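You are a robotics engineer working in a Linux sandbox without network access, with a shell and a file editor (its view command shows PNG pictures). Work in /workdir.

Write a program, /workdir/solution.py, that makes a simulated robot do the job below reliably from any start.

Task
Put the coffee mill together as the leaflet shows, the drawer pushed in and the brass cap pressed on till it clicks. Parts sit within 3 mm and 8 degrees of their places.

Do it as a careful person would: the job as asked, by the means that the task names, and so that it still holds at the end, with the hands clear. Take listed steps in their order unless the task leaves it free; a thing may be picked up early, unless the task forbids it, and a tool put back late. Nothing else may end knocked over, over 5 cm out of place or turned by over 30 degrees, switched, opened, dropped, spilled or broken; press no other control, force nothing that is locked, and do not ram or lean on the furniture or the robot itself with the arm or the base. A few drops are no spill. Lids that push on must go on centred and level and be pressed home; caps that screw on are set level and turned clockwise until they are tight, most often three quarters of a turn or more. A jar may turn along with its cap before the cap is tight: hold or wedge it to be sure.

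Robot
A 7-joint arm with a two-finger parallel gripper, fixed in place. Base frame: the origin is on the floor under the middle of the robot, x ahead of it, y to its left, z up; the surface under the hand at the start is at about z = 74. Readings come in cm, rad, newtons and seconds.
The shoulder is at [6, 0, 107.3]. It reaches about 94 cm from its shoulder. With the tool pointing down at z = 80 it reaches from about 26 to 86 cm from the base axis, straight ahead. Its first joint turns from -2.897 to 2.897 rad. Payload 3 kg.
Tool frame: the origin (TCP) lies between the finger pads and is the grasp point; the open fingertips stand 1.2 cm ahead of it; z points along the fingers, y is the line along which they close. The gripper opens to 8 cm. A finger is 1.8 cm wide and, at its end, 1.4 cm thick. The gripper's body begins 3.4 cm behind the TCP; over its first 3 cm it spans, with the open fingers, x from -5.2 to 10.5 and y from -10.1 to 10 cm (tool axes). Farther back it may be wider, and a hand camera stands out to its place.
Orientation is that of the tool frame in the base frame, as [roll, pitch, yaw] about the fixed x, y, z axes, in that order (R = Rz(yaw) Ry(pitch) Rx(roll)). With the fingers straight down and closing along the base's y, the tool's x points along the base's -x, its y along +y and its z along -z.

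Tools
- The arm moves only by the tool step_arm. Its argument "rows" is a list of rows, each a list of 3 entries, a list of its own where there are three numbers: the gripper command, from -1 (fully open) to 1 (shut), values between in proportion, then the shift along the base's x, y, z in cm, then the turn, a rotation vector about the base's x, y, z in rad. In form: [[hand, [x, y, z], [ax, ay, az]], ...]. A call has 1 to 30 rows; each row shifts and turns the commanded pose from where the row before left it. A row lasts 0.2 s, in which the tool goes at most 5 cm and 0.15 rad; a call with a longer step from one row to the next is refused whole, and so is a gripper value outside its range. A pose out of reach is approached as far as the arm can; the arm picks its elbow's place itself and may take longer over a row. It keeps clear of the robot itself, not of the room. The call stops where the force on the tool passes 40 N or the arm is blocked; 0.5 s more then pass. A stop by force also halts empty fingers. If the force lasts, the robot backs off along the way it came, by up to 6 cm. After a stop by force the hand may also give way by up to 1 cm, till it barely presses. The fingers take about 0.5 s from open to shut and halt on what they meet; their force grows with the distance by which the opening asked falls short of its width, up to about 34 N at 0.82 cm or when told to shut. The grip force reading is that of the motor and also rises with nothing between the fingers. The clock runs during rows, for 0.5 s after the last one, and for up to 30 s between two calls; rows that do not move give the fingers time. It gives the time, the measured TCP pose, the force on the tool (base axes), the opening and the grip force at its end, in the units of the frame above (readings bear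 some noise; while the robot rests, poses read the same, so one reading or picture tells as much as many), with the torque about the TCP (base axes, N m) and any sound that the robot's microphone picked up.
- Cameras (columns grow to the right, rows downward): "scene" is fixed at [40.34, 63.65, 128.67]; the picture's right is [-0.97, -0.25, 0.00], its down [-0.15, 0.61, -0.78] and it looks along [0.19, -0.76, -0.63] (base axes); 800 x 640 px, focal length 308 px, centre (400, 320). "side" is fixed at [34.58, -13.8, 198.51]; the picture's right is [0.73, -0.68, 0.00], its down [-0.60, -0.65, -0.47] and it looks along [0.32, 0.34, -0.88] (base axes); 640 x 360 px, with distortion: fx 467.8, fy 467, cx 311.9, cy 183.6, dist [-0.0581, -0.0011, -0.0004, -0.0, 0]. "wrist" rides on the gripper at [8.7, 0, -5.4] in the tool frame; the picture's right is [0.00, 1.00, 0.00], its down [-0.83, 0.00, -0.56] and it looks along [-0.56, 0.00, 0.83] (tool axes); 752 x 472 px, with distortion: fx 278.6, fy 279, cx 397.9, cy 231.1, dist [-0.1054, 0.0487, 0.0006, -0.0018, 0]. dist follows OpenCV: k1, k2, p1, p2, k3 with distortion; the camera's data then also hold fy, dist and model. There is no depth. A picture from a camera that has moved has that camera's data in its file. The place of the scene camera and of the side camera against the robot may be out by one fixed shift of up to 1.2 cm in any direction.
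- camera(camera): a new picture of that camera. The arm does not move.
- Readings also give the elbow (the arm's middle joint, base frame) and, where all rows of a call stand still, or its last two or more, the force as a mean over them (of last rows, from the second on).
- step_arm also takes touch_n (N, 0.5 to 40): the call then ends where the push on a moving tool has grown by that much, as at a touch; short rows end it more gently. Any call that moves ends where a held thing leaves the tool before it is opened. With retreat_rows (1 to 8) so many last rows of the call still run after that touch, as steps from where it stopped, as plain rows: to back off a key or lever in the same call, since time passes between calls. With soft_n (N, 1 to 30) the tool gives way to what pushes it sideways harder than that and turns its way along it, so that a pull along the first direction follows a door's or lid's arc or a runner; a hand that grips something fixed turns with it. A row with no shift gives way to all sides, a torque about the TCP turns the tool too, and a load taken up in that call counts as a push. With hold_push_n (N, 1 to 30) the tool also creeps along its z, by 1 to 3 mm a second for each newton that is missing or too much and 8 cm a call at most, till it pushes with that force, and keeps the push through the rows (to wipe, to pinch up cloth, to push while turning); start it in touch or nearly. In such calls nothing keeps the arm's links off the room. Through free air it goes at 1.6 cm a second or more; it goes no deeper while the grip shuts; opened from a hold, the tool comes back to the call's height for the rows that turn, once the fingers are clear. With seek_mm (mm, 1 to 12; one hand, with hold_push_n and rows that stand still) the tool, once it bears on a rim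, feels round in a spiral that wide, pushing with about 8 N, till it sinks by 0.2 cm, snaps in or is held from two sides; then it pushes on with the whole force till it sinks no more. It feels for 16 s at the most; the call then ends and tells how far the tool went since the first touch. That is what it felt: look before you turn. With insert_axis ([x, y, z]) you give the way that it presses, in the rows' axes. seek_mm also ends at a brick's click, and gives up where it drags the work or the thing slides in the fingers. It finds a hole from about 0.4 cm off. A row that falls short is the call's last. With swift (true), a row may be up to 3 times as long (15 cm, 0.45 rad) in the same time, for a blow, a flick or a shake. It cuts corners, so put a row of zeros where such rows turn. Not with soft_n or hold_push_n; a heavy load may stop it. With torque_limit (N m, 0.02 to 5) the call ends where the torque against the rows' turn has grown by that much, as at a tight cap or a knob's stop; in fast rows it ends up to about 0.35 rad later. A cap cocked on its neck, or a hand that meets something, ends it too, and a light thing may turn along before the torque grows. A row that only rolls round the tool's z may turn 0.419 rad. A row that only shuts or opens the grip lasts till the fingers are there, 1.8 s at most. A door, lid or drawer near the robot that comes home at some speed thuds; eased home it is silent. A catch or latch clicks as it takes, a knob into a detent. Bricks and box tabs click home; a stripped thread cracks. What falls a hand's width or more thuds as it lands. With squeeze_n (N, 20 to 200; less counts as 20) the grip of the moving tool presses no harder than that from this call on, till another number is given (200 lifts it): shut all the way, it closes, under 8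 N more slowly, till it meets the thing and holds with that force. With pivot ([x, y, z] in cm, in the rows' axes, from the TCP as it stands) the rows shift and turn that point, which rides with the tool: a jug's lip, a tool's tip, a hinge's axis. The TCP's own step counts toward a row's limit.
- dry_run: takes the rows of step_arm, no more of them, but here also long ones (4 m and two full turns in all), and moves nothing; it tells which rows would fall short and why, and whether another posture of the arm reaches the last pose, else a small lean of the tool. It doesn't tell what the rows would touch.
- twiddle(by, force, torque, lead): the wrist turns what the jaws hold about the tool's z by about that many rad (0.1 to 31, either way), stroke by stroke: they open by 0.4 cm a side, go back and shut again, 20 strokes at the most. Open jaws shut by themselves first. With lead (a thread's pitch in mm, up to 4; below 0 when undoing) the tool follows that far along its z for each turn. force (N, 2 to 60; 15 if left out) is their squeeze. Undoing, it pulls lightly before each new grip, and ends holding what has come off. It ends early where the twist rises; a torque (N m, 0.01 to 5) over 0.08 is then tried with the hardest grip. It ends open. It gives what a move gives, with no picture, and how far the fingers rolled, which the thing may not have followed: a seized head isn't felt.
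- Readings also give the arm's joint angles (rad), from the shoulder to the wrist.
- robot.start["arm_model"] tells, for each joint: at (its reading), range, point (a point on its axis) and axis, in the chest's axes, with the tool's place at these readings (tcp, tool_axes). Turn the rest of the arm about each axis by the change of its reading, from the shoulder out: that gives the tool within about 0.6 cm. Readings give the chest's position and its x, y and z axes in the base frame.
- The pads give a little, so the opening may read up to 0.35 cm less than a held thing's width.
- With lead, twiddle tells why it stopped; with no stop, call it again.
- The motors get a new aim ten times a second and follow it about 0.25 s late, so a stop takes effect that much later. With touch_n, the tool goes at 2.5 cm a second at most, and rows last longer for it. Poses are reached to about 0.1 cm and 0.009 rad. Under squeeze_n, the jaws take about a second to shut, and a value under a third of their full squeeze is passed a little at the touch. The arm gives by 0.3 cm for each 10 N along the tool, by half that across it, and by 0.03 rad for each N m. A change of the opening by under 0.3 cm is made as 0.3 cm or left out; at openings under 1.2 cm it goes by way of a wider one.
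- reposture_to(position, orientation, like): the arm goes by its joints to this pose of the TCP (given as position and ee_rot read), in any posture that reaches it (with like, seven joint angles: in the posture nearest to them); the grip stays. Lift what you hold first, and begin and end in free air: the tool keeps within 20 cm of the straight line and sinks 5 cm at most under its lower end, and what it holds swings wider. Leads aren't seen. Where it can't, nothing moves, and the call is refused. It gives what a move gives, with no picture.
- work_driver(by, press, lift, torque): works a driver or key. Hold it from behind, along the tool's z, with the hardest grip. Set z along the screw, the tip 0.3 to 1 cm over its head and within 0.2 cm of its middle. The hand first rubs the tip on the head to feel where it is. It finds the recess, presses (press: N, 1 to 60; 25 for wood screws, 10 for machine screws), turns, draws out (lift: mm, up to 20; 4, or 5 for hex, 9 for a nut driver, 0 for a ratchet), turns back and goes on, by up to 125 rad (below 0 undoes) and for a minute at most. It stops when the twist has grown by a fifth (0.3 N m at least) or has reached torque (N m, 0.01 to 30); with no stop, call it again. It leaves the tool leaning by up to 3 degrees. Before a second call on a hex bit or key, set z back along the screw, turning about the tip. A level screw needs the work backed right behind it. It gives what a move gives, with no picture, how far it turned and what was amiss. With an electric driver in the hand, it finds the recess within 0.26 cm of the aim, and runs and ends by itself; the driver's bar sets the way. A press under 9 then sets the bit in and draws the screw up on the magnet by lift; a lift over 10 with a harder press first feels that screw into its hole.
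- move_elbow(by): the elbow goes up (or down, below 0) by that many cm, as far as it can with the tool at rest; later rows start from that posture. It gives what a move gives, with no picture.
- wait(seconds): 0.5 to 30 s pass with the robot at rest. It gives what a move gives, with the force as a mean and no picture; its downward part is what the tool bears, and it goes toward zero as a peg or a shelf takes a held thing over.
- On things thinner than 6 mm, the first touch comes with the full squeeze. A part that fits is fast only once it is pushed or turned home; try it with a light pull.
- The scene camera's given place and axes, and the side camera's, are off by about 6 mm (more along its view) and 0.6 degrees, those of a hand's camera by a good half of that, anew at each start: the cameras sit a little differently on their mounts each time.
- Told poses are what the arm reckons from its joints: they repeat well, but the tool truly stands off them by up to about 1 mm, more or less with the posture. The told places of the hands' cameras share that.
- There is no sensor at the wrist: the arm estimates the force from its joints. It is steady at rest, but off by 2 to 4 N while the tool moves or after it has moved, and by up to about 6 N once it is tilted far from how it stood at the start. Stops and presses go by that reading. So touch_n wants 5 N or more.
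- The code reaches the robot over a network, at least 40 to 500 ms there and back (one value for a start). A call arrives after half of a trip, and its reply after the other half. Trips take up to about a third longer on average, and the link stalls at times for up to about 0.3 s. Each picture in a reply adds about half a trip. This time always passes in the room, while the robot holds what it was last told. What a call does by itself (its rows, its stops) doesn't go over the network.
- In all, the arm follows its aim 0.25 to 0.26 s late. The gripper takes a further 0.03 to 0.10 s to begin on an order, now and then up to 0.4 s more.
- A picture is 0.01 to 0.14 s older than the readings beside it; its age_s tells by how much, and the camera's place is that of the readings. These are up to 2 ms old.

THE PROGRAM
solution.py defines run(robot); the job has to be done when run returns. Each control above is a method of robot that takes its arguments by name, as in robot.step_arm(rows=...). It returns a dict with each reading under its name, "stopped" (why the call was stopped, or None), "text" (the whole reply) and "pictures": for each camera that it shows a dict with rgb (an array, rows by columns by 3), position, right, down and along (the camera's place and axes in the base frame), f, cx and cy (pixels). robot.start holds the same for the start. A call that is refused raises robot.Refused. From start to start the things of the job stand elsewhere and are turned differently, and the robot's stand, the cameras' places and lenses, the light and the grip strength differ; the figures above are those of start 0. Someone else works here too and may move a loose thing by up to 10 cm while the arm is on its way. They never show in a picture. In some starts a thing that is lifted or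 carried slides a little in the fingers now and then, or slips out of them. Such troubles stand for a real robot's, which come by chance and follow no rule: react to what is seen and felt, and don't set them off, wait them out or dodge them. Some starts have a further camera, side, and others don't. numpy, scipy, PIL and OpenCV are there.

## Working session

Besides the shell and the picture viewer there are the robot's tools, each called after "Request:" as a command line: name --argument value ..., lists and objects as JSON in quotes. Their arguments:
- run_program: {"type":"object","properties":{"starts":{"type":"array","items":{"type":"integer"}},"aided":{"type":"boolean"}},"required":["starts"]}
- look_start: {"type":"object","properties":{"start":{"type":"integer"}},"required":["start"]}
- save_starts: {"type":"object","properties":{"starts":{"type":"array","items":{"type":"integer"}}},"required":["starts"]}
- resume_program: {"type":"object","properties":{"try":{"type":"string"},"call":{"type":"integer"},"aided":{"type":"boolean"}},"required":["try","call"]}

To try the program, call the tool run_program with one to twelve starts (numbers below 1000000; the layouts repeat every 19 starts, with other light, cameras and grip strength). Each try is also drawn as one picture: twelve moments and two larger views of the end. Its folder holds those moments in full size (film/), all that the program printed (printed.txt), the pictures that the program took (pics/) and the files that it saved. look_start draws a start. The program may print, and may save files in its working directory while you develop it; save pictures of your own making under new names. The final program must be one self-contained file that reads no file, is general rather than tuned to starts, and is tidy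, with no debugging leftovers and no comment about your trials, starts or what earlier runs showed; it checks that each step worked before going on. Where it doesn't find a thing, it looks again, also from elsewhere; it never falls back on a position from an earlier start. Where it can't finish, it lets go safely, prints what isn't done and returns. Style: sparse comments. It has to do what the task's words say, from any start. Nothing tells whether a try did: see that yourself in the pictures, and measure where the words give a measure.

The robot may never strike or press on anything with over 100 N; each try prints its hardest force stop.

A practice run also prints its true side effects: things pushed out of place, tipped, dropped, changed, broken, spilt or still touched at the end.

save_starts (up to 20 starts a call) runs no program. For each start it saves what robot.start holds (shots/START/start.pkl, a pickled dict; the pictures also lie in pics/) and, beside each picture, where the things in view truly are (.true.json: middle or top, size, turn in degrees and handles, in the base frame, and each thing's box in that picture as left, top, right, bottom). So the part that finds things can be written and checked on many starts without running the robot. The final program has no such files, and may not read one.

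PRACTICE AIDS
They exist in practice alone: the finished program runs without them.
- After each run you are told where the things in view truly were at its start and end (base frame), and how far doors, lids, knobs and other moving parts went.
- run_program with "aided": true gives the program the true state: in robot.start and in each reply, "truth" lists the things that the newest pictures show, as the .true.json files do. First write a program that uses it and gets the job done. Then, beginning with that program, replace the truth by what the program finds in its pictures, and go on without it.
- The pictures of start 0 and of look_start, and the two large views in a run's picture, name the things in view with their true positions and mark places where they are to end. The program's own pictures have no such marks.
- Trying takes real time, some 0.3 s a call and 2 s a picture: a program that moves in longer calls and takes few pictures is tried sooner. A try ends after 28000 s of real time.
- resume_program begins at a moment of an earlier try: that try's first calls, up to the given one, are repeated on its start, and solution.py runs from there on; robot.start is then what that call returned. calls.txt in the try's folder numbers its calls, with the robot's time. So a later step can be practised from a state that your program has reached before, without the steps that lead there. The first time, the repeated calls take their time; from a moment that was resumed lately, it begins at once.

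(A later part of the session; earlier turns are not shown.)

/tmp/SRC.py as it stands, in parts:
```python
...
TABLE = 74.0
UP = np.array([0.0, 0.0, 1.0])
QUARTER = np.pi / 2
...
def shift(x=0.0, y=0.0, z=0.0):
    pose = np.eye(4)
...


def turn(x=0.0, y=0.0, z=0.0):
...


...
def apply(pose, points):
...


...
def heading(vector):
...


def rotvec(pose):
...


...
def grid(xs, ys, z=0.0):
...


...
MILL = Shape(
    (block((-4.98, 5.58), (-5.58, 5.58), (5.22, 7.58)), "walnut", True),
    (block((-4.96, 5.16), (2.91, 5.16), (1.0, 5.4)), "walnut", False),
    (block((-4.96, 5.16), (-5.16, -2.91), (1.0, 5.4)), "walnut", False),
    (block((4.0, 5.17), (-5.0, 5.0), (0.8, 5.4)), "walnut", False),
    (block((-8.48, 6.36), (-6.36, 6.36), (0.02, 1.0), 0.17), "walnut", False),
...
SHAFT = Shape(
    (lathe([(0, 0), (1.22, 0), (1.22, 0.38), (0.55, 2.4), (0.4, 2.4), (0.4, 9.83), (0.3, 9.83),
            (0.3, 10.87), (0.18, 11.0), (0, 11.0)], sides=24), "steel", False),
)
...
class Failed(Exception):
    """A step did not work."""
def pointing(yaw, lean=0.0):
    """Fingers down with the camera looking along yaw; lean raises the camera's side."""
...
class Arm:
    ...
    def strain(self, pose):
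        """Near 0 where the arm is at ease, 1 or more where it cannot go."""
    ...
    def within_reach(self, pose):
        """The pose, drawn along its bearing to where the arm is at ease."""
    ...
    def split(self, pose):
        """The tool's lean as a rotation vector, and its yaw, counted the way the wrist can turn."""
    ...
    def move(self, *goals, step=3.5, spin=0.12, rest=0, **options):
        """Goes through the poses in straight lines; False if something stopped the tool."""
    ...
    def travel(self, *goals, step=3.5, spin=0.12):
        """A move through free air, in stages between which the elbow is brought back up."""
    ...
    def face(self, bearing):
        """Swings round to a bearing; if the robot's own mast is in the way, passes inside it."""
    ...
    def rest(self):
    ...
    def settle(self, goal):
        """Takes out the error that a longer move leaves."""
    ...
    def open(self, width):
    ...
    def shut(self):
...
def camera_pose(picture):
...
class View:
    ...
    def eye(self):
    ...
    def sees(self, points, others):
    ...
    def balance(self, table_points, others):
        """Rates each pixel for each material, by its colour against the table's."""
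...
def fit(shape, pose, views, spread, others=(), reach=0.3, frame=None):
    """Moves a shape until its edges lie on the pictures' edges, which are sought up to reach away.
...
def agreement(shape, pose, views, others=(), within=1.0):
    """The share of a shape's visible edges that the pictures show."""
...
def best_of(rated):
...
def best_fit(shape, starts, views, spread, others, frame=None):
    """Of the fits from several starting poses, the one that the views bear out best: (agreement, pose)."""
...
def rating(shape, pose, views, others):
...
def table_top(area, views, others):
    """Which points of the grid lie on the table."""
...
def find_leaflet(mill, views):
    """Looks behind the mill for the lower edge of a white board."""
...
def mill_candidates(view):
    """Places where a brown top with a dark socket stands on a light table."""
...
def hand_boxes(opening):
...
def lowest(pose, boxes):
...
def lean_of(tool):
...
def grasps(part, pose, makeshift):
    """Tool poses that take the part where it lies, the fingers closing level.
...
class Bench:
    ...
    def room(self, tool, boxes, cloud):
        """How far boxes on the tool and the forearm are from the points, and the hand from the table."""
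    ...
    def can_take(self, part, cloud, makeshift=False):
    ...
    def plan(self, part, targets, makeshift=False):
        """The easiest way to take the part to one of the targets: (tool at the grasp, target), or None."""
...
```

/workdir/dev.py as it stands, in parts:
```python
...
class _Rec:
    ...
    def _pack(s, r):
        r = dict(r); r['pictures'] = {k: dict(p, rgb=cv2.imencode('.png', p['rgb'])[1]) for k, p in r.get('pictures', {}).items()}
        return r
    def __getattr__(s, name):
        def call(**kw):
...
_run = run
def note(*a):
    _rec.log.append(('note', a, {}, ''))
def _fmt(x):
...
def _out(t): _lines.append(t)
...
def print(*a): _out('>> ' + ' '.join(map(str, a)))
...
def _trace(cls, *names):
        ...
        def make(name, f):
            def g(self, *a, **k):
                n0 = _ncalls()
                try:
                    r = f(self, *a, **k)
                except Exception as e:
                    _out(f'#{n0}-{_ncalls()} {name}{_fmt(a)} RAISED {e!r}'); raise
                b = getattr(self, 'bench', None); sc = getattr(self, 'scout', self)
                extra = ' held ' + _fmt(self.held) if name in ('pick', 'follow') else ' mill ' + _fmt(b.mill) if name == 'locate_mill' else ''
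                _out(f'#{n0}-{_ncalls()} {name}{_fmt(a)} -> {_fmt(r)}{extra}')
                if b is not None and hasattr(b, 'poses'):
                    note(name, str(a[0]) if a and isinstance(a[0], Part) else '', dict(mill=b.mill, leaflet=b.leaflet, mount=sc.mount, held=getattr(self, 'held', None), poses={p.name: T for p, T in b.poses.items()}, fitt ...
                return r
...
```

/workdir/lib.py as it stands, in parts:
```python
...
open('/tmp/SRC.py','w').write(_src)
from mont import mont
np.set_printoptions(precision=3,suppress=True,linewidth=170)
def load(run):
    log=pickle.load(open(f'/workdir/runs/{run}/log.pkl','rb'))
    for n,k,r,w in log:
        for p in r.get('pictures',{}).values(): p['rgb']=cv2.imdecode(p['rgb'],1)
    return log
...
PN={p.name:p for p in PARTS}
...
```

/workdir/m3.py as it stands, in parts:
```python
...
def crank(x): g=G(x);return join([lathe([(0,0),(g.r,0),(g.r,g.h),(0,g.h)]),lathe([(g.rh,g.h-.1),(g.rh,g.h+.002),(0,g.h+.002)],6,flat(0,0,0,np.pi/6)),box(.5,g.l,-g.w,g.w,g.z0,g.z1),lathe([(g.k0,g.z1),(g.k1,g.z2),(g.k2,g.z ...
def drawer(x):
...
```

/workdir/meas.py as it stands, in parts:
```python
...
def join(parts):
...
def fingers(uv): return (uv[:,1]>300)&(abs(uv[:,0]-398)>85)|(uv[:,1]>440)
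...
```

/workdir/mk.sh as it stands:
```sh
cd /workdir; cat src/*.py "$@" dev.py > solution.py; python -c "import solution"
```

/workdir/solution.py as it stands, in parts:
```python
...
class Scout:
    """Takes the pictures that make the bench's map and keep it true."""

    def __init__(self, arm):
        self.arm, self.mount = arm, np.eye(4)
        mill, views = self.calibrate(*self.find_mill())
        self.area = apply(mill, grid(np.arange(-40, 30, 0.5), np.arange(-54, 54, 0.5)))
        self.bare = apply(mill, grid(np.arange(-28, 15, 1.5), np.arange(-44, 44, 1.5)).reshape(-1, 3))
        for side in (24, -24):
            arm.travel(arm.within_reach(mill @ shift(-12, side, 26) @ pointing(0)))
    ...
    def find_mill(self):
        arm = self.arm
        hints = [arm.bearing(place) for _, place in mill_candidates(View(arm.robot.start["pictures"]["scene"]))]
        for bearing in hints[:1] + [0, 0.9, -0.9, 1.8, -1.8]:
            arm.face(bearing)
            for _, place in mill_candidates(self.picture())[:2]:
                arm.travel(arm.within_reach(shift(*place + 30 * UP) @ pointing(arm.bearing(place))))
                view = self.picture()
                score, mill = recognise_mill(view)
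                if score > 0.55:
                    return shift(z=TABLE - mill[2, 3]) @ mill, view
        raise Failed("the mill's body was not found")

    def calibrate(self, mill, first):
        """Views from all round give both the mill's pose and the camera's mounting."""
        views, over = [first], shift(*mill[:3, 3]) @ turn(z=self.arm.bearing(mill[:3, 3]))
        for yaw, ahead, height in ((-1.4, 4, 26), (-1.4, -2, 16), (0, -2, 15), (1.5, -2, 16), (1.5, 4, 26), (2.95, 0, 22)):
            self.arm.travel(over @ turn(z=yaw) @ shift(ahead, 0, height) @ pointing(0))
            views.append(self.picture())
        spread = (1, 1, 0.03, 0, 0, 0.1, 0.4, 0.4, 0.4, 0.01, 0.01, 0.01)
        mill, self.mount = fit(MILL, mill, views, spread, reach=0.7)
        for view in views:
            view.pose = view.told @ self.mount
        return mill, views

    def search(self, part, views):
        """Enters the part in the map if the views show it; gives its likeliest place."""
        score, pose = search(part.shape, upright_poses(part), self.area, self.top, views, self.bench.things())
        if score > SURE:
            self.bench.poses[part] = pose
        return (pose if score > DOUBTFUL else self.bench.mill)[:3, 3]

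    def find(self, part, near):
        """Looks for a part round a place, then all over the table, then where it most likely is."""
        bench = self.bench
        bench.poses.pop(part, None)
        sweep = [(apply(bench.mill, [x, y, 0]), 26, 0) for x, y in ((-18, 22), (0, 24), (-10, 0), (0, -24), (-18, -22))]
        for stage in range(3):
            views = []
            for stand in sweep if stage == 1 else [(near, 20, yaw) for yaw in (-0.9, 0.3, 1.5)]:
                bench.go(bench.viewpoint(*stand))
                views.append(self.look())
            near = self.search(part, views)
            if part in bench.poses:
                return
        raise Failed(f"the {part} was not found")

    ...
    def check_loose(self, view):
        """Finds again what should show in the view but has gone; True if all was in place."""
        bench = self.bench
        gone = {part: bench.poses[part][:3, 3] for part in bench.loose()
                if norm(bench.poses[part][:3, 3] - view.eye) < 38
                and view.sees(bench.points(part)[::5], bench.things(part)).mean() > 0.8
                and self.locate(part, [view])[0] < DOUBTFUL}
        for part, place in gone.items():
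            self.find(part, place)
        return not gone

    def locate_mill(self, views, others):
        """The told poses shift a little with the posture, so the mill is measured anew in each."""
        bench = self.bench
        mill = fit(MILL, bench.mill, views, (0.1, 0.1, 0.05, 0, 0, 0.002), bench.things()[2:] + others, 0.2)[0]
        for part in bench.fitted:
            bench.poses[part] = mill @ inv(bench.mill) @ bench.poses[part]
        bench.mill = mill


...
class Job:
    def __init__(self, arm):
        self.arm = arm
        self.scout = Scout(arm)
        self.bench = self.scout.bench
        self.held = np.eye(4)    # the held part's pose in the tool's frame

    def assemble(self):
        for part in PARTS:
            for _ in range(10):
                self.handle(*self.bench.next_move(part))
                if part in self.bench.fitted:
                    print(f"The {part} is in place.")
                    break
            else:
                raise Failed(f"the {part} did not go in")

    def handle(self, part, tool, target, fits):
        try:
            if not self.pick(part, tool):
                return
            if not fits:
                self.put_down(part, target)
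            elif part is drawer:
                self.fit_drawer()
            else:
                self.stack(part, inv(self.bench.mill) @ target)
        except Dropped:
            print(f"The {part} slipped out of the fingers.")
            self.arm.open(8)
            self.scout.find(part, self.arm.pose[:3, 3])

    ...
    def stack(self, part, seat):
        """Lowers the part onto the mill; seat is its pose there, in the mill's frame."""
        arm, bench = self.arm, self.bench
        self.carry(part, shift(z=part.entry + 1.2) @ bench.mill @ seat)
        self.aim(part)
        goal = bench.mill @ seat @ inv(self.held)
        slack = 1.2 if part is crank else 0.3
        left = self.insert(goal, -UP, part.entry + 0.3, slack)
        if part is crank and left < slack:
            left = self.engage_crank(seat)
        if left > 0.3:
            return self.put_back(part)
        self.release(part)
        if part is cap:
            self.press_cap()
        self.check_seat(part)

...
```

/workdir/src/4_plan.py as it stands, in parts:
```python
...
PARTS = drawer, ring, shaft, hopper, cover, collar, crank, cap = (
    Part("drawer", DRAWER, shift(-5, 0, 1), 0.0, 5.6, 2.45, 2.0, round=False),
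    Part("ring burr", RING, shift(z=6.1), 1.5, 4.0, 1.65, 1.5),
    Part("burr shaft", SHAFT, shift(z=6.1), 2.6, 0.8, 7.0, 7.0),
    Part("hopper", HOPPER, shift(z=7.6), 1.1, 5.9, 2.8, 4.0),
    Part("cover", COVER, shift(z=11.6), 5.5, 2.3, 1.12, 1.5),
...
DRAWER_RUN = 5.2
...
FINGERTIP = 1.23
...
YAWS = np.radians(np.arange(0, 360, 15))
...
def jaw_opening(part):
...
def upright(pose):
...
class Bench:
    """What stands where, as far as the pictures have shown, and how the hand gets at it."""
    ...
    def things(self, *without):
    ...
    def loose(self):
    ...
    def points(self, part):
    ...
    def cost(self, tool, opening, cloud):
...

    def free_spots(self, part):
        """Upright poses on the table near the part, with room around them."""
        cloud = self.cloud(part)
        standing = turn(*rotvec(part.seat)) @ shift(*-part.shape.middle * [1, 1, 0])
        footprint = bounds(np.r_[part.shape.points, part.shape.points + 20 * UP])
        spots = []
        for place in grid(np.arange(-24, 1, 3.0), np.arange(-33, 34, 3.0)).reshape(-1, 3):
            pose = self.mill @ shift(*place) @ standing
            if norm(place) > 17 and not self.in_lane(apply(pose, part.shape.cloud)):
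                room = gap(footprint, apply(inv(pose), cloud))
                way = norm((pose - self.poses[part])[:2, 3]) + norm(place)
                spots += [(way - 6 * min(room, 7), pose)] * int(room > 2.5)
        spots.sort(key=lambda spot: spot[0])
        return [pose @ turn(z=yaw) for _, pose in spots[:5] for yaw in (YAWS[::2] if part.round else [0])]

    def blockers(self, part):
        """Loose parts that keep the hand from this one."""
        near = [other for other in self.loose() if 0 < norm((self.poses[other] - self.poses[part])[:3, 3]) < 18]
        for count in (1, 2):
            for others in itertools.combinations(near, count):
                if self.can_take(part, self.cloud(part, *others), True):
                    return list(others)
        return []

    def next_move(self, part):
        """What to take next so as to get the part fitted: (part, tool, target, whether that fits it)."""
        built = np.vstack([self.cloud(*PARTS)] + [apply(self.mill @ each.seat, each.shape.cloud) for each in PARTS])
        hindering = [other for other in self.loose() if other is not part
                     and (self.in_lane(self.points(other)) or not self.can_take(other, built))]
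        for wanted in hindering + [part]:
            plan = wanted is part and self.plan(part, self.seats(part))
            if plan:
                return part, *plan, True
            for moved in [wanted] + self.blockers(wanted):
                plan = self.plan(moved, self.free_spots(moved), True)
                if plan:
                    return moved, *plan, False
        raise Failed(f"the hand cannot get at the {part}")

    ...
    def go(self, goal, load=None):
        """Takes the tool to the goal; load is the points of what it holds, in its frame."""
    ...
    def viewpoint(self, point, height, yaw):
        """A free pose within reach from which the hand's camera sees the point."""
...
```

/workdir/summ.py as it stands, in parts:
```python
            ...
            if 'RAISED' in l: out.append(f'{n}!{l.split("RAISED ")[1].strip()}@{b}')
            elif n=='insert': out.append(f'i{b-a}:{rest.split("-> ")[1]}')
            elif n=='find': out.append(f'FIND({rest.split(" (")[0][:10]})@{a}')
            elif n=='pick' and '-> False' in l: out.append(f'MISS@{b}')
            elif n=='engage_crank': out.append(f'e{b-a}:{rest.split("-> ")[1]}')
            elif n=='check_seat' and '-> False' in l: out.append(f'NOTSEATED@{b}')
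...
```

```bash
cd /workdir && cp -r src src_018 && cat > src/5_scout.py <<'E'


# Finding things

SEARCH_ORDER = cover, drawer, hopper, ring, crank, collar, cap, shaft
SURE, DOUBTFUL = 0.3, 0.1


def upright_poses(part):
    return [turn(z=yaw) @ shift(*-part.shape.middle * [1, 1, 0]) for yaw in ([0] if part.round else YAWS)]


def recognise_mill(view):
    guesses = [shift(*place) @ turn(z=yaw) for _, place in mill_candidates(view)[:1] for yaw in np.arange(0, 6.28, 0.1)]
    guesses.sort(key=lambda pose: -agreement(MILL, pose, [view], within=2.5))
    fitted = [fit(MILL, pose, [view], (1, 1, 0.3, 0, 0, 0.1), reach=0.6)[0] for pose in guesses[:6]]
    return best_of((agreement(MILL, pose, [view]), pose) for pose in fitted)


class Scout:
    """Takes the pictures that make the bench's map and keep it true."""

    def __init__(self, arm):
        self.arm, self.mount = arm, np.eye(4)
        self.to_tool = inv(camera_pose(arm.robot.start["pictures"]["wrist"])) @ arm.pose
        mill, views = self.survey(*self.find_mill())
        self.area = apply(mill, grid(np.arange(-40, 30, 0.5), np.arange(-54, 54, 0.5)))
        self.bare = apply(mill, grid(np.arange(-28, 15, 1.5), np.arange(-44, 44, 1.5)).reshape(-1, 3))
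        for view in views:
            view.balance(self.bare, [(MILL, mill)])
        self.bench = Bench(arm, mill, find_leaflet(mill, views))
        self.top = table_top(self.area, views, self.bench.things())
        doubts = {part: guess for part in SEARCH_ORDER for guess in [self.search(part, views)]
                  if part not in self.bench.poses}
        for part, guess in doubts.items():
            self.find(part, guess)

    def picture(self):
        picture = self.arm.robot.camera(camera="wrist")["pictures"]["wrist"]
        return View(picture, self.mount, camera_pose(picture) @ self.to_tool, self.arm.opening)

    def look(self):
        view = self.picture()
        view.balance(self.bare, self.bench.things())
        return view

    def find_mill(self):
        arm = self.arm
        hints = [arm.bearing(place) for _, place in mill_candidates(View(arm.robot.start["pictures"]["scene"]))]
        for bearing in hints[:1] + [0, 0.9, -0.9, 1.8, -1.8]:
            arm.face(bearing)
            for _, place in mill_candidates(self.picture())[:2]:
                arm.travel(arm.within_reach(shift(*place + 30 * UP) @ pointing(arm.bearing(place))))
                view = self.picture()
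                score, mill = recognise_mill(view)
                if score > 0.55:
                    return shift(z=TABLE - mill[2, 3]) @ mill, view
        raise Failed("the mill's body was not found")

    def survey(self, mill, first):
        """Views from all round give both the mill's pose and the camera's mounting."""
        arm, views = self.arm, [first]
        over = shift(*mill[:3, 3]) @ turn(z=arm.bearing(mill[:3, 3]))
        round_it = (-1.4, 4, 26), (-1.4, -2, 16), (0, -2, 15), (1.5, -2, 16), (1.5, 4, 26), (2.95, 0, 22)
        stands = [over @ turn(z=yaw) @ shift(ahead, 0, height) @ pointing(0) for yaw, ahead, height in round_it]
        stands += [arm.within_reach(mill @ shift(-12, side, 26) @ pointing(0)) for side in (24, -24)]
        for stand in stands:
            arm.travel(stand)
            views.append(self.picture())
        for reach in (0.7, 0.2):
            mill, correction = fit(MILL, mill, views, (1, 1, 0.03, 0, 0, 0.1) + (0.4,) * 3 + (0.01,) * 3, reach=reach)
            self.mount = self.mount @ correction
            for view in views:
                view.pose = view.told @ self.mount
        return mill, views

    def search(self, part, views):
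        """Enters the part in the map if the views show it; gives its likeliest place."""
        score, pose = search(part.shape, upright_poses(part), self.area, self.top, views, self.bench.things())
        if score > SURE:
            self.bench.poses[part] = pose
        return (pose if score > DOUBTFUL else self.bench.mill)[:3, 3]

    def look_round(self, stands):
        views = []
        for stand in stands:
            self.bench.go(self.bench.viewpoint(*stand))
            views.append(self.look())
        return views

    def find(self, part, near):
        """Looks for a part round a place, then all over the table, then where it most likely is."""
        bench = self.bench
        bench.poses.pop(part, None)
        sweep = [(apply(bench.mill, [x, y, 0]), 26, 0) for x, y in ((-18, 22), (0, 24), (-10, 0), (0, -24), (-18, -22))]
        for stage in range(3):
            close = [(near, 20, yaw) for yaw in (-0.9, 0.3, 1.5)]
            near = self.search(part, self.look_round(sweep if stage == 1 else close))
            if part in bench.poses:
                return
        raise Failed(f"the {part} was not found")

    def locate(self, part, views, rise=0.0):
        """Refines a loose part's pose: (how well the last view bears it out, pose)."""
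        pose, others = self.bench.poses[part], self.bench.things(part)
        spread = (0.4, 0.4, rise, 0, 0, 0 if part.round and upright(pose) else 0.1)
        pose = best_fit(part.shape, [pose], views, spread, others)[1]
        return rating(part.shape, pose, views[-1:], others), pose

    def check_loose(self, view):
        """Finds again what should show in the view but has gone; True if all was in place."""
        bench = self.bench
        gone = {part: bench.poses[part][:3, 3] for part in bench.loose()
                if norm(bench.poses[part][:3, 3] - view.eye) < 38
                and view.sees(bench.points(part)[::5], bench.things(part)).mean() > 0.8
                and self.locate(part, [view])[0] < DOUBTFUL}
        for part, place in gone.items():
            self.find(part, place)
        return not gone

    def locate_mill(self, views, others=()):
        """The told poses shift a little with the posture, so the mill is measured anew in each."""
        bench = self.bench
        mill = fit(MILL, bench.mill, views, (0.1, 0.1, 0.05, 0, 0, 0.002), bench.things()[2:] + list(others), 0.2)[0]
        for part in bench.fitted:
            bench.poses[part] = mill @ inv(bench.mill) @ bench.poses[part]
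        bench.mill = mill
        if shaft in bench.fitted:
            others = bench.things(shaft) + list(others)
            bench.poses[shaft] = best_fit(SHAFT, [bench.poses[shaft]], views, (0.05, 0.05, 0, 0, 0, 0), others)[1]

    def seated(self, part, views):
        """Whether the views show the part in its place."""
        bench = self.bench
        seat, others = bench.mill @ part.seat, bench.things(part)
        spread = (0.2, 0.2, 0.1, 0.02, 0.02, 0 if part.round else 0.1)
        score, bench.poses[part] = best_fit(part.shape, [seat], views, spread, others)
        error = inv(seat) @ bench.poses[part]
        off = norm(apply(error, part.shape.middle) - part.shape.middle)
        note('seated', part, (apply(error, part.shape.middle) - part.shape.middle).round(2), np.degrees(rotvec(error)).round(1), score, rating(part.shape, bench.poses[part], views, others))
        return score > 0.45 and off < 0.4 and norm(rotvec(error)) < np.radians(8)
E
cat > src/6_job.py <<'E'


# The job

TOUCH = 6.0
SLACK = 0.35
NUDGES = [(0, 0)] + [(radius * np.cos(angle), radius * np.sin(angle))
                     for radius, count in ((0.09, 4), (0.18, 8)) for angle in np.arange(count) * 2 * np.pi / count]


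class Job:
    def __init__(self, arm):
        self.arm = arm
        self.scout = Scout(arm)
        self.bench = self.scout.bench
        self.held = np.eye(4)    # the held part's pose in the tool's frame

    def assemble(self):
        for part in PARTS:
            for _ in range(10):
                self.handle(*self.bench.next_move(part))
                if part in self.bench.fitted:
                    print(f"The {part} is in place.")
                    break
            else:
                raise Failed(f"the {part} did not go in")

    def handle(self, part, tool, target, fits):
        try:
            if not self.pick(part, tool):
                return
            if not fits:
                self.put_down(part, target)
            elif part is drawer:
                self.fit_drawer()
            else:
                self.stack(part, inv(self.bench.mill) @ target)
        except Dropped:
            print(f"The {part} slipped out of the fingers.")
            self.arm.open(8)
            self.scout.find(part, self.arm.pose[:3, 3])

    def pick(self, part, tool):
        arm, bench, scout = self.arm, self.bench, self.scout
        grasp = inv(bench.poses[part]) @ tool
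        bench.go(shift(z=8) @ tool)
        arm.open(jaw_opening(part))
        views = [scout.look()]
        if not scout.check_loose(views[0]):
            return False
        bench.poses[part] = pose = scout.locate(part, views)[1]
        if arm.move(shift(z=3) @ pose @ grasp, step=1.5) and arm.move(pose @ grasp, step=0.4, touch_n=8):
            score, pose = scout.locate(part, views + [scout.look()], 0.1)
            if score > DOUBTFUL:
                arm.settle(pose @ grasp)
                arm.shut()
        if arm.grip < 1 or abs(arm.opening - part.width) > 0.45:
            arm.open(jaw_opening(part))
            arm.move(shift(z=8) @ arm.pose, step=1.5)
            scout.find(part, pose[:3, 3])
            return False
        self.held = inv(arm.pose) @ pose
        self.held[1, 3] -= (self.held @ grasp)[1, 3]
        del bench.poses[part]
        arm.holding = True
        return True

    def follow(self, part, view, *hints):
        """Notices if the part has slid in the fingers; hints are poses that it may have come to."""
        pose, others = view.tool @ self.held, self.bench.things()
        pads = shift(*view.tool[:3, 3]) @ turn(z=heading(view.tool[:, 1]) - QUARTER)
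        slides = [pads @ shift(z=z) @ turn(y=y) @ inv(pads) @ pose for z in (0, -0.4) for y in (0, -0.15, 0.15)]
        spread = (0.3, 0.01, 0.3, 0.002, 0.1, 0 if part.round else 0.1)
        slid = best_fit(part.shape, slides + list(hints), [view], spread, others, pads)[1]
        before, after = (agreement(part.shape, each, [view], others, 2.5) for each in (pose, slid))
        note('slide', part, before, after, (inv(pads) @ slid @ inv(pose) @ pads))
        if after > before + 0.12:
            self.held = inv(view.tool) @ slid
        return after > before + 0.12

    def carry(self, part, pose):
        self.bench.go(pose @ inv(self.held), apply(self.held, part.shape.points))

    def aim(self, part):
        self.arm.rest()
        view = self.scout.picture()
        self.follow(part, view)
        self.scout.locate_mill([view], [(part.shape, view.tool @ self.held)])

    def left(self, target, way=-UP):
        return (target - self.arm.pose @ self.held)[:3, 3] @ way

    def release(self, part):
        self.bench.poses[part] = self.arm.pose @ self.held
        self.arm.open(part.width + 1.2)

    def put_down(self, part, target):
        self.carry(part, shift(z=1.5) @ target)
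        self.follow(part, self.scout.picture())
        self.arm.move(shift(z=0.6) @ target @ inv(self.held), step=0.5)
        self.arm.move(shift(z=-0.3) @ target @ inv(self.held), step=0.12, touch_n=TOUCH)
        self.release(part)
        self.bench.poses[part] = target

    def put_back(self, part):
        self.put_down(part, self.bench.resting_place(part, self.held))

    def insert(self, part, target, way, run, slack):
        """Slides the part along way to within slack of the target, trying to the sides where it catches."""
        arm = self.arm
        across = np.array([np.cross(arm.pose[:3, 1], way), arm.pose[:3, 1]])
        at_entry = shift(*-part.entry * way) @ target
        for nudge in NUDGES:
            aim = shift(*nudge @ across) @ target @ inv(self.held)
            arm.settle(shift(*-run * way) @ aim)
            arm.move(shift(*0.25 * way) @ aim, step=0.12, touch_n=TOUCH)
            self.follow(part, self.scout.picture(), target, at_entry)
            if self.left(target, way) < slack:
                return True
            run = self.left(target, way) + 0.25
        return False

    def fit_drawer(self):
        arm, bench = self.arm, self.bench
        before = shift(-11.2, 0, 1.0) @ drawer.seat
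        self.carry(drawer, bench.mill @ before)
        self.aim(drawer)
        inward = bench.mill[:3, 0]
        if not self.insert(drawer, bench.mill @ shift(-DRAWER_RUN, 0, 0.2) @ drawer.seat, inward, 9.3 - DRAWER_RUN, 0.6):
            arm.move(shift(*self.left(bench.mill @ before, inward) * inward) @ arm.pose, step=0.5)
            return self.put_back(drawer)
        arm.move(shift(z=-0.2) @ arm.pose, step=0.1, touch_n=TOUCH)
        self.release(drawer)
        arm.move(shift(*5 * UP - inward) @ arm.pose, step=1.0)
        self.push_drawer()
        self.check_seat(drawer)

    def push_drawer(self):
        arm, bench = self.arm, self.bench
        home = bench.mill @ shift(-8.55, 0, 3.2) @ pointing(0, -0.25)
        inward = bench.mill[:3, 0]
        arm.open(0.4)
        bench.go(shift(*-(DRAWER_RUN + 1.5) * inward) @ home)
        for force in (10, 20, 30):
            arm.move(shift(*0.6 * inward) @ home, step=0.25, touch_n=force)
            if (home - arm.pose)[:3, 3] @ inward < 0.2:
                break
        arm.move(shift(*-inward) @ arm.pose, step=0.5)

    def on_shaft(self, pose):
        return shift(*apply(self.bench.poses[shaft], [0, 0, 10.5])[:2] - pose[:2, 3]) @ pose

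    def stack(self, part, seat):
        """Lowers the part onto the mill; seat is its pose there, in the mill's frame."""
        arm, bench = self.arm, self.bench
        self.carry(part, shift(z=part.entry + 1.2) @ bench.mill @ seat)
        self.aim(part)
        target = self.on_shaft(bench.mill @ seat) if part in (crank, cap) else bench.mill @ seat
        if self.insert(part, target, -UP, part.entry + 0.3, 1.6 if part is crank else SLACK) and part is crank:
            self.engage_crank(target)
        if self.left(target) > SLACK:
            arm.move(shift(z=part.entry + 1.2 - self.left(target)) @ arm.pose, step=0.4)
            return self.put_back(part)
        self.release(part)
        if part is cap:
            self.press_cap()
        self.check_seat(part)

    def turn_crank(self, target, angle):
        """Turns the crank about the target's axis to that angle from it, under a light push."""
        now = inv(target) @ self.arm.pose @ self.held
        sweep = np.linspace(heading(now[:, 0]), angle, 6)[1:]
        self.arm.move(*(target @ shift(z=now[2, 3]) @ turn(z=each) @ inv(self.held) for each in sweep),
                      spin=0.05, hold_push_n=5, insert_axis=[0, 0, -1])

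    def engage_crank(self, target):
        for angle in (0.6, -0.6, 0.6, -0.6):
            if self.left(target) > SLACK:
                self.turn_crank(target, angle)
        # Going past the mark and back leaves the shaft's flats centred in the hub.
        for angle in (-0.4, 0.2, 0):
            self.turn_crank(self.bench.mill @ crank.seat, angle)

    def press_cap(self):
        arm, bench = self.arm, self.bench
        top = apply(bench.poses[cap], [0, 0, 1.81 + FINGERTIP])
        press = shift(*top) @ pointing(arm.split(arm.pose)[-1])
        arm.move(shift(z=3) @ arm.pose, step=1.0)
        arm.open(0)
        arm.move(shift(z=0.6) @ press, step=0.5)
        arm.settle(shift(z=0.4) @ press)
        for force in (14, 22, 32):
            if any("snap" in sound for sound in arm.heard):
                break
            arm.move(shift(z=-2) @ press, step=0.1, touch_n=force)

    def check_seat(self, part):
        arm, bench, scout = self.arm, self.bench, self.scout
        views = []
        for rise in (3, 6):
            arm.move(shift(z=rise) @ arm.pose, step=1.2, rest=2)
            views.append(scout.look())
        bench.poses[part] = bench.mill @ part.seat
        scout.locate_mill(views)
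        if scout.seated(part, views):
            bench.fitted.append(part)
        else:
            scout.find(part, bench.mill[:3, 3])
        return part in bench.fitted


def run(robot):
    arm = Arm(robot)
    Job(arm).assemble()
E
python - <<'E'
s=open('src/4_plan.py').read()
s=s.replace('''    def free_spots(self, part):
        """Upright poses on the table near the part, with room around them."""''','''    def free_spots(self, part, near):
        """Upright poses on the table near that pose, with room around them."""''')
s=s.replace("norm((pose - self.poses[part])[:2, 3])","norm((pose - near)[:2, 3])")
s=s.replace("self.free_spots(moved), True","self.free_spots(moved, self.poses[moved]), True")
s=s.replace('''    def blockers(self''','''    def resting_place(self, part, held):
        """Where to set down the part that the hand holds in that way."""
        cloud, now = self.cloud(), self.arm.pose
        return min(self.free_spots(part, now), key=lambda spot: self.cost(spot @ inv(held), jaw_opening(part), cloud)
                   + 0.25 * norm(rotvec(spot @ inv(now @ held))))

    def blockers(self''')
open('src/4_plan.py','w').write(s)
s=open('dev.py').read()
s=s.replace('''def note(*a):
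    _rec.log.append(('note', a, {}, ''))''','''def _note(*a):
    _rec.log.append(('note', a, {}, ''))
def note(*a): _out('   ~' + ' '.join(_fmt(x) for x in a))''').replace("                    note(name,","                    _note(name,")
s=s.replace("return r\n            return g","return r\n            return g")
s=s.replace("extra = ' held '","extra = ' left %.2f' % self.left(*a[1:3]) if name == 'insert' else ' left %.2f' % self.left(a[0]) if name == 'engage_crank' else ' held '")
open('dev.py','w').write(s)
s=open('summ.py').read()
s=s.replace('''out.append(f'i{b-a}:{rest.split("-> ")[1]}')''','''out.append(f'i{b-a}:{rest.split(" ")[-1]}')''').replace('''out.append(f'e{b-a}:{rest.split("-> ")[1]}')''','''out.append(f'e{b-a}:{rest.split(" ")[-1]}')''')
open('summ.py','w').write(s)
s=open('lib.py').read()
s=s.replace("from mont import mont","from mont import mont\ndef note(*a): pass")
open('lib.py','w').write(s)
E
sh mk.sh
```

```text
(no output)
```

Request:
run_program --starts '[0,9]' --aided true

```text
start 0: the program ran to its end; ended at 168 s after 85 calls; force stops 0; side effects: none; picture: runs/019_start0/film.png
truly, at the start (base frame, cm): mill drawer middle [40.7, 29.1, 76.0], turned 161.0 degrees; ring burr middle [66.8, 40.8, 75.3], turned 75.0 degrees; burr shaft middle [62.8, 45.7, 79.5], turned -38.0 degrees; brass hopper middle [85.6, 27.4, 76.3], turned -67.0 degrees; copper cover middle [61.4, 13.3, 75.0], turned 5.0 degrees; black collar middle [75.8, 19.5, 74.6], turned 61.0 degrees; crank middle [85.8, 1.8, 75.5], turned -67.0 degrees; brass cap middle [52.2, 19.8, 74.9], turned -28.0 degrees
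truly, at the end (base frame, cm): mill drawer middle [59.1, 32.2, 77.0], turned -45.0 degrees; ring burr middle [66.8, 40.8, 75.3], turned 75.0 degrees; burr shaft middle [62.8, 45.7, 79.5], turned -38.0 degrees; brass hopper middle [85.6, 27.4, 76.3], turned -67.0 degrees; copper cover middle [61.4, 13.3, 75.0], turned 5.0 degrees; black collar middle [75.8, 19.5, 74.6], turned 61.0 degrees; crank middle [85.8, 1.8, 75.5], turned -67.0 degrees; brass cap middle [47.8, 12.4, 74.9], turned -42.0 degrees; leaflet middle [75.8, 57.5, 87.3], turned -34.0 degrees
drawer | e hand cannot get at the {part}")
<run_path>.Failed: the hand cannot get at the ring burr
 | cpu 40

start 9: the program ran to its end; ended at 481 s after 244 calls; force stops 0; side effects: none; picture: runs/019_start9/film.png
truly, at the start (base frame, cm): mill drawer middle [30.2, 46.4, 76.0], turned -161.0 degrees; ring burr middle [41.4, 69.5, 75.3], turned -19.0 degrees; burr shaft middle [52.5, 54.2, 79.5], turned -76.0 degrees; brass hopper middle [72.0, 36.4, 76.3], turned -129.0 degrees; copper cover middle [69.5, 24.5, 75.0], turned 165.0 degrees; black collar middle [73.0, 12.2, 74.6], turned 23.0 degrees; crank middle [72.8, 2.0, 75.5], turned 157.0 degrees; brass cap middle [78.3, 39.9, 74.9], turned 118.0 degrees
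truly, at the end (base frame, cm): mill drawer middle [55.6, 35.7, 77.0], turned -45.0 degrees; ring burr middle [57.0, 37.2, 81.4], turned -16.0 degrees; burr shaft middle [57.0, 37.2, 85.6], turned -104.0 degrees; brass hopper middle [57.0, 37.2, 83.9], turned -133.0 degrees; copper cover middle [57.0, 37.2, 86.6], turned 157.0 degrees; black collar middle [57.0, 37.2, 88.3], turned 19.0 degrees; crank middle [59.6, 34.6, 90.2], turned -44.0 degrees; brass cap middle [57.1, 37.1, 91.0], turned 149.0 degrees; leaflet middle [75.6, 64.8, 87.3], turned -43.0 degrees
drawer | ring burr | burr shaft | hopper | cover | collar | crank | cap | cpu 50
```

```bash
cd /workdir && python summ.py 019; cut -c1-200 runs/019_start0/trace.txt | grep -v "locate("; grep "~\|engage" runs/019_start9/trace.txt | cut -c1-200
```

```text
019_start0 | (cap) | (drawer) | drawer i4:-0.02 next_move!Failed('the hand cannot get at the ring burr')@85
019_start9 FIND(cap)@22 | drawer i6:-0.04 | ring i5:-0.01 | shaft i5:0.03 | hopper i5:-0.02 | cover i4:-0.06 | collar i6:-0.02 | crank SLID@200 i5:1.11 e5:0.09 | cap i3:0.14
#0-4 find_mill() -> ([60.50 32.99 74.00|0.0 0.0 45.2] V)
#22-22 search(cover (V V V V V V V V V)) -> (61.39 13.25 74.00)
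#22-22 search(drawer (V V V V V V V V V)) -> (41.68 31.98 74.00)
#22-22 search(hopper (V V V V V V V V V)) -> (85.47 27.31 74.00)
#22-22 search(ring burr (V V V V V V V V V)) -> (66.78 40.81 74.00)
#22-22 search(crank (V V V V V V V V V)) -> (84.42 4.95 74.00)
#22-22 search(collar (V V V V V V V V V)) -> (75.75 19.49 74.00)
#22-22 search(cap (V V V V V V V V V)) -> (52.19 19.84 74.00)
#22-22 search(burr shaft (V V V V V V V V V)) -> (62.82 45.71 74.00)
#22-22 next_move(drawer) -> (cap [52.19 19.84 75.48|-180.0 0.0 -165.0] [47.70 12.38 74.00|0.0 0.0 -15.1] False)
#22-33 pick(cap [52.19 19.84 75.48|-180.0 0.0 -165.0]) -> True held [0.01 -0.01 1.46|179.6 -0.2 -164.6]
   ~slide cap 0.92 0.90 [0.08 0.00 -0.05|0.0 0.7 0.0]
#35-35 follow(cap V) -> False held [0.01 -0.01 1.46|179.6 -0.2 -164.6]
#33-38 put_down(cap [47.70 12.38 74.00|0.0 0.0 -15.1]) -> None
#38-38 next_move(drawer) -> (drawer [40.74 29.34 77.68|-180.0 0.0 -109.6] [34.96 33.57 74.00|0.0 0.0 44.9] False)
#38-48 pick(drawer [40.74 29.34 77.68|-180.0 0.0 -109.6]) -> True held [-2.81 -0.01 3.67|180.0 -0.1 0.2]
   ~slide drawer 0.89 0.91 [-0.04 0.01 -0.01|0.0 0.2 -0.0]
#52-52 follow(drawer V) -> False held [-2.81 -0.01 3.67|180.0 -0.1 0.2]
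#48-55 put_down(drawer [34.96 33.57 74.00|0.0 0.0 44.9]) -> None
#55-55 next_move(drawer) -> (drawer [36.94 35.55 77.84|-180.0 12.0 -135.1] [53.23 26.37 75.00|0.0 0.0 44.9] True)
#55-67 pick(drawer [36.94 35.55 77.84|-180.0 12.0 -135.1]) -> True held [3.55 0.02 3.19|-180.0 -12.0 -179.8]
   ~slide drawer 0.89 0.90 [-0.02 0.01 0.03|0.0 -0.2 -0.1]
#70-70 follow(drawer V) -> False held [3.55 0.02 3.19|-180.0 -12.0 -179.8]
#70-70 locate_mill((V) ((S [48.96 22.12 75.95|-0.0 -0.0 44.9]))) -> None mill [60.45 33.55 74.03|0.0 0.0 44.9]
   ~slide drawer 0.93 0.91 [-0.06 0.00 0.04|0.1 -0.1 -0.2]
#74-74 follow(drawer V [53.23 26.35 75.23|0.0 0.0 44.9] [53.23 26.35 75.23|0.0 0.0 44.9]) -> False held [3.55 0.02 3.19|-180.0 -12.0 -179.8]
#70-74 insert(drawer [53.23 26.35 75.23|0.0 0.0 44.9] (0.71 0.71 0.00) 4.10 0.60) -> True left -0.02
#77-81 push_drawer() -> None
#85-85 locate_mill((V V)) -> None mill [60.46 33.56 74.02|0.0 0.0 44.9]
   ~seated drawer (-0.16 -0.06 0.04) (-0.00 0.40 -0.30) 0.81 0.00
#81-85 check_seat(drawer) -> True
>> The drawer is in place.
#85-85 next_move(ring burr) RAISED Failed('the hand cannot get at the ring burr')
>> Traceback (most recent call last):
  File "solution.py", line 1339, in run
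    _run(_rec)
    ~~~~^^^^^^
  File "solution.py", line 1276, in run
    Job(arm).assemble()
    ~~~~~~~~~~~~~~~~~^^
  File "solution.py", line 1083, in assemble
    self.handle(*self.bench.next_move(part))
                 ~~~~~~~~~~~~~~~~~~~~^^^^^^
  File "solution.py", line 1321, in g
    r = f(self, *a, **k)
  File "solution.py", line 895, in next_move
    raise Failed(f"the hand cannot get at the {part}")
<run_path>.Failed: the hand cannot get at the ring burr

>> cpu 40
   ~slide drawer 0.80 0.83 [-0.00 0.02 -0.02|0.1 0.1 -0.1]
   ~slide drawer 0.86 0.88 [-0.02 0.01 -0.03|0.1 -0.1 0.2]
   ~seated drawer (-0.21 -0.07 0.06) (-0.00 0.30 -0.10) 0.68 0.00
   ~slide ring burr 0.66 0.67 [-0.04 0.02 0.03|0.1 0.7 -0.0]
   ~slide ring burr 0.74 0.77 [-0.10 0.01 0.05|-0.0 0.4 -0.0]
   ~seated ring burr (0.03 0.03 0.00) (0.00 -0.00 -0.00) 0.80 0.00
   ~slide burr shaft 0.86 0.93 [-0.15 0.02 0.05|0.1 -1.3 -0.0]
   ~slide burr shaft 0.82 0.81 [-0.06 0.02 -0.02|0.0 1.4 -0.0]
   ~seated burr shaft (-0.03 0.06 0.03) (0.30 0.30 0.00) 0.69 0.19
   ~slide hopper 0.79 0.80 [0.02 0.02 -0.00|-0.1 -0.2 0.0]
   ~slide hopper 0.77 0.78 [0.00 0.02 -0.02|0.0 -2.6 -0.0]
   ~seated hopper (0.08 -0.06 -0.00) (-0.60 0.40 0.00) 0.72 0.00
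   ~slide cover 0.74 0.74 [0.03 0.01 -0.02|0.0 -0.4 -0.0]
   ~slide cover 0.73 0.84 [0.03 0.00 -0.02|0.0 -0.4 -0.0]
   ~seated cover (0.05 -0.02 -0.03) (-0.00 -0.00 0.00) 0.79 0.00
   ~slide collar 0.63 0.64 [0.02 0.01 -0.01|0.0 0.1 -0.0]
   ~slide collar 0.65 0.66 [-0.02 0.00 0.02|0.0 0.6 0.0]
   ~seated collar (0.01 0.04 -0.05) (-0.20 0.50 0.00) 0.57 0.08
   ~slide crank 0.71 0.96 [-0.05 0.02 0.00|0.1 -2.2 -0.3]
   ~slide crank 0.93 0.95 [0.00 0.00 -0.01|-0.0 -0.0 0.0]
#205-210 engage_crank([56.97 37.13 88.89|0.0 0.0 -45.0]) -> None left 0.09
   ~seated crank (0.12 0.05 -0.07) (0.40 4.00 0.40) 0.78 0.00
   ~slide cap 0.77 0.79 [0.03 0.01 -0.04|0.0 0.4 0.0]
   ~slide cap 0.79 0.84 [0.04 0.01 -0.07|0.0 -0.1 -0.0]
   ~seated cap (0.10 -0.15 -0.05) (-0.10 -0.20 0.00) 0.89 0.00
```

```bash
cd /workdir && cat t4.py | head -40; cat > t6.py <<'E'
from lib import *
class R: pass
def bench_of(run,k=-1):
    log=load(run);r=R();r.start=log[0][2];arm=Arm(r)
    st=[k for n,k,r,w in log if n=='note'][k][2]
    b=Bench(arm,st['mill'],st['leaflet']);b.poses={PN[k]:T for k,T in st['poses'].items()};b.fitted=[PN[k] for k in st['fitted']]
    return b
if __name__=='__main__':
    b=bench_of('019_start0');print(inv(b.mill)@b.leaflet)
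    for p in b.poses: print(p,(inv(b.mill)@b.poses[p])[:3,3],b.can_take(p,b.cloud(p)),min(b.cost(t,jaw_opening(p),b.cloud(p)) for t in list(grasps(p,b.poses[p],True))[::1]) if p in(ring,shaft) else '')
    print(b.blockers(ring),len(b.free_spots(shaft,b.poses[shaft])),b.plan(shaft,b.free_spots(shaft,b.poses[shaft]),True))
    c=b.cloud(ring,shaft)
    for t in grasps(ring,b.poses[ring],True):
        bx=hand_boxes(jaw_opening(ring));r=b.room(t,bx,c[c[:,2]>lowest(t,bx)])
        if r>0: print(np.degrees([heading(-t[:,0]),lean_of(t)]).round(),round(r,2),b.arm.strain(t),b.cost(t,5.6,c))
E
python t6.py
```

```text
from lib import *
import time,types
NM=dict(zip(SH,PARTS))
for s in map(int,sys.argv[1:]):
    st,_=shot(s);arm=Arm(types.SimpleNamespace(start=st))
    M,L,P=pickle.load(open(f'v/lay{s}.pkl','rb'))
    b=Bench(arm,M,L);b.poses={NM[n]:T for n,T in P.items()}
    t=time.time();print(s,[p.name for p in PARTS[1:] if b.in_lane(b.points(p))],end=' ')
    for part in PARTS:
        r=b.plan(part,b.seats(part))
        if r is None: print(part.name[:4].upper(),'NONE',end=' | ')
        else:
            tool,tg=r;th=tg@inv(b.poses[part])@tool
            print(part.name[:3],'L%.0f r%.1f>%.1f s%.1f c%.1f/%.1f'%(np.degrees(np.arcsin(tool[2,0])),arm.posture(tool)[3],arm.posture(th)[3],arm.strain(tool),b.cost(tool,jaw_opening(part),b.cloud(part)),b.cost(th,part.width+1.2,b.cloud(part))),end=' | ')
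        b.poses[part]=M@part.seat;b.fitted.append(part)
    print(round(time.time()-t),flush=True)
[[ 0.984 -0.177  0.    17.667]
 [ 0.177  0.984  0.     4.925]
 [ 0.     0.     1.    -0.024]
 [ 0.     0.     0.     1.   ]]
cover [-13.682 -15.037  -0.024] True 
hopper [ 13.294 -22.089  -0.024] True 
ring burr [ 9.602  0.668 -0.024] False inf
crank [ -3.234 -37.182  -0.024] True 
collar [  0.89  -20.763  -0.024] True 
burr shaft [10.257  6.931 -0.024] True 0.5
cap [-23.994  -5.992  -0.024] True 
drawer [-5.177 -0.046  1.058] False 
[] 60 (array([[-0.707, -0.707,  0.   , 62.825],
       [-0.707,  0.707,  0.   , 45.711],
       [-0.   ,  0.   , -1.   , 82.23 ],
       [ 0.   ,  0.   ,  0.   ,  1.   ]]), array([[ 0.966, -0.258,  0.   , 47.745],
       [ 0.258,  0.966,  0.   , 46.306],
       [ 0.   ,  0.   ,  1.   , 74.024],
       [ 0.   ,  0.   ,  0.   ,  1.   ]]))
[30. 12.] 0.08 0.4875300341108272 inf
[45. 12.] 0.08 0.47375310287011696 inf
[60. 12.] 0.09 0.4042376985676469 inf
[30. 22.] 1.13 1.2495844781833596 inf
[45. 22.] 1.03 1.2241062629962074 inf
[60. 22.] 1.13 1.0955865166119394 inf
[75. 22.] 0.47 0.8738687192802616 5.840681472782607
[15. 32.] 0.45 1.9158905419133816 inf
```

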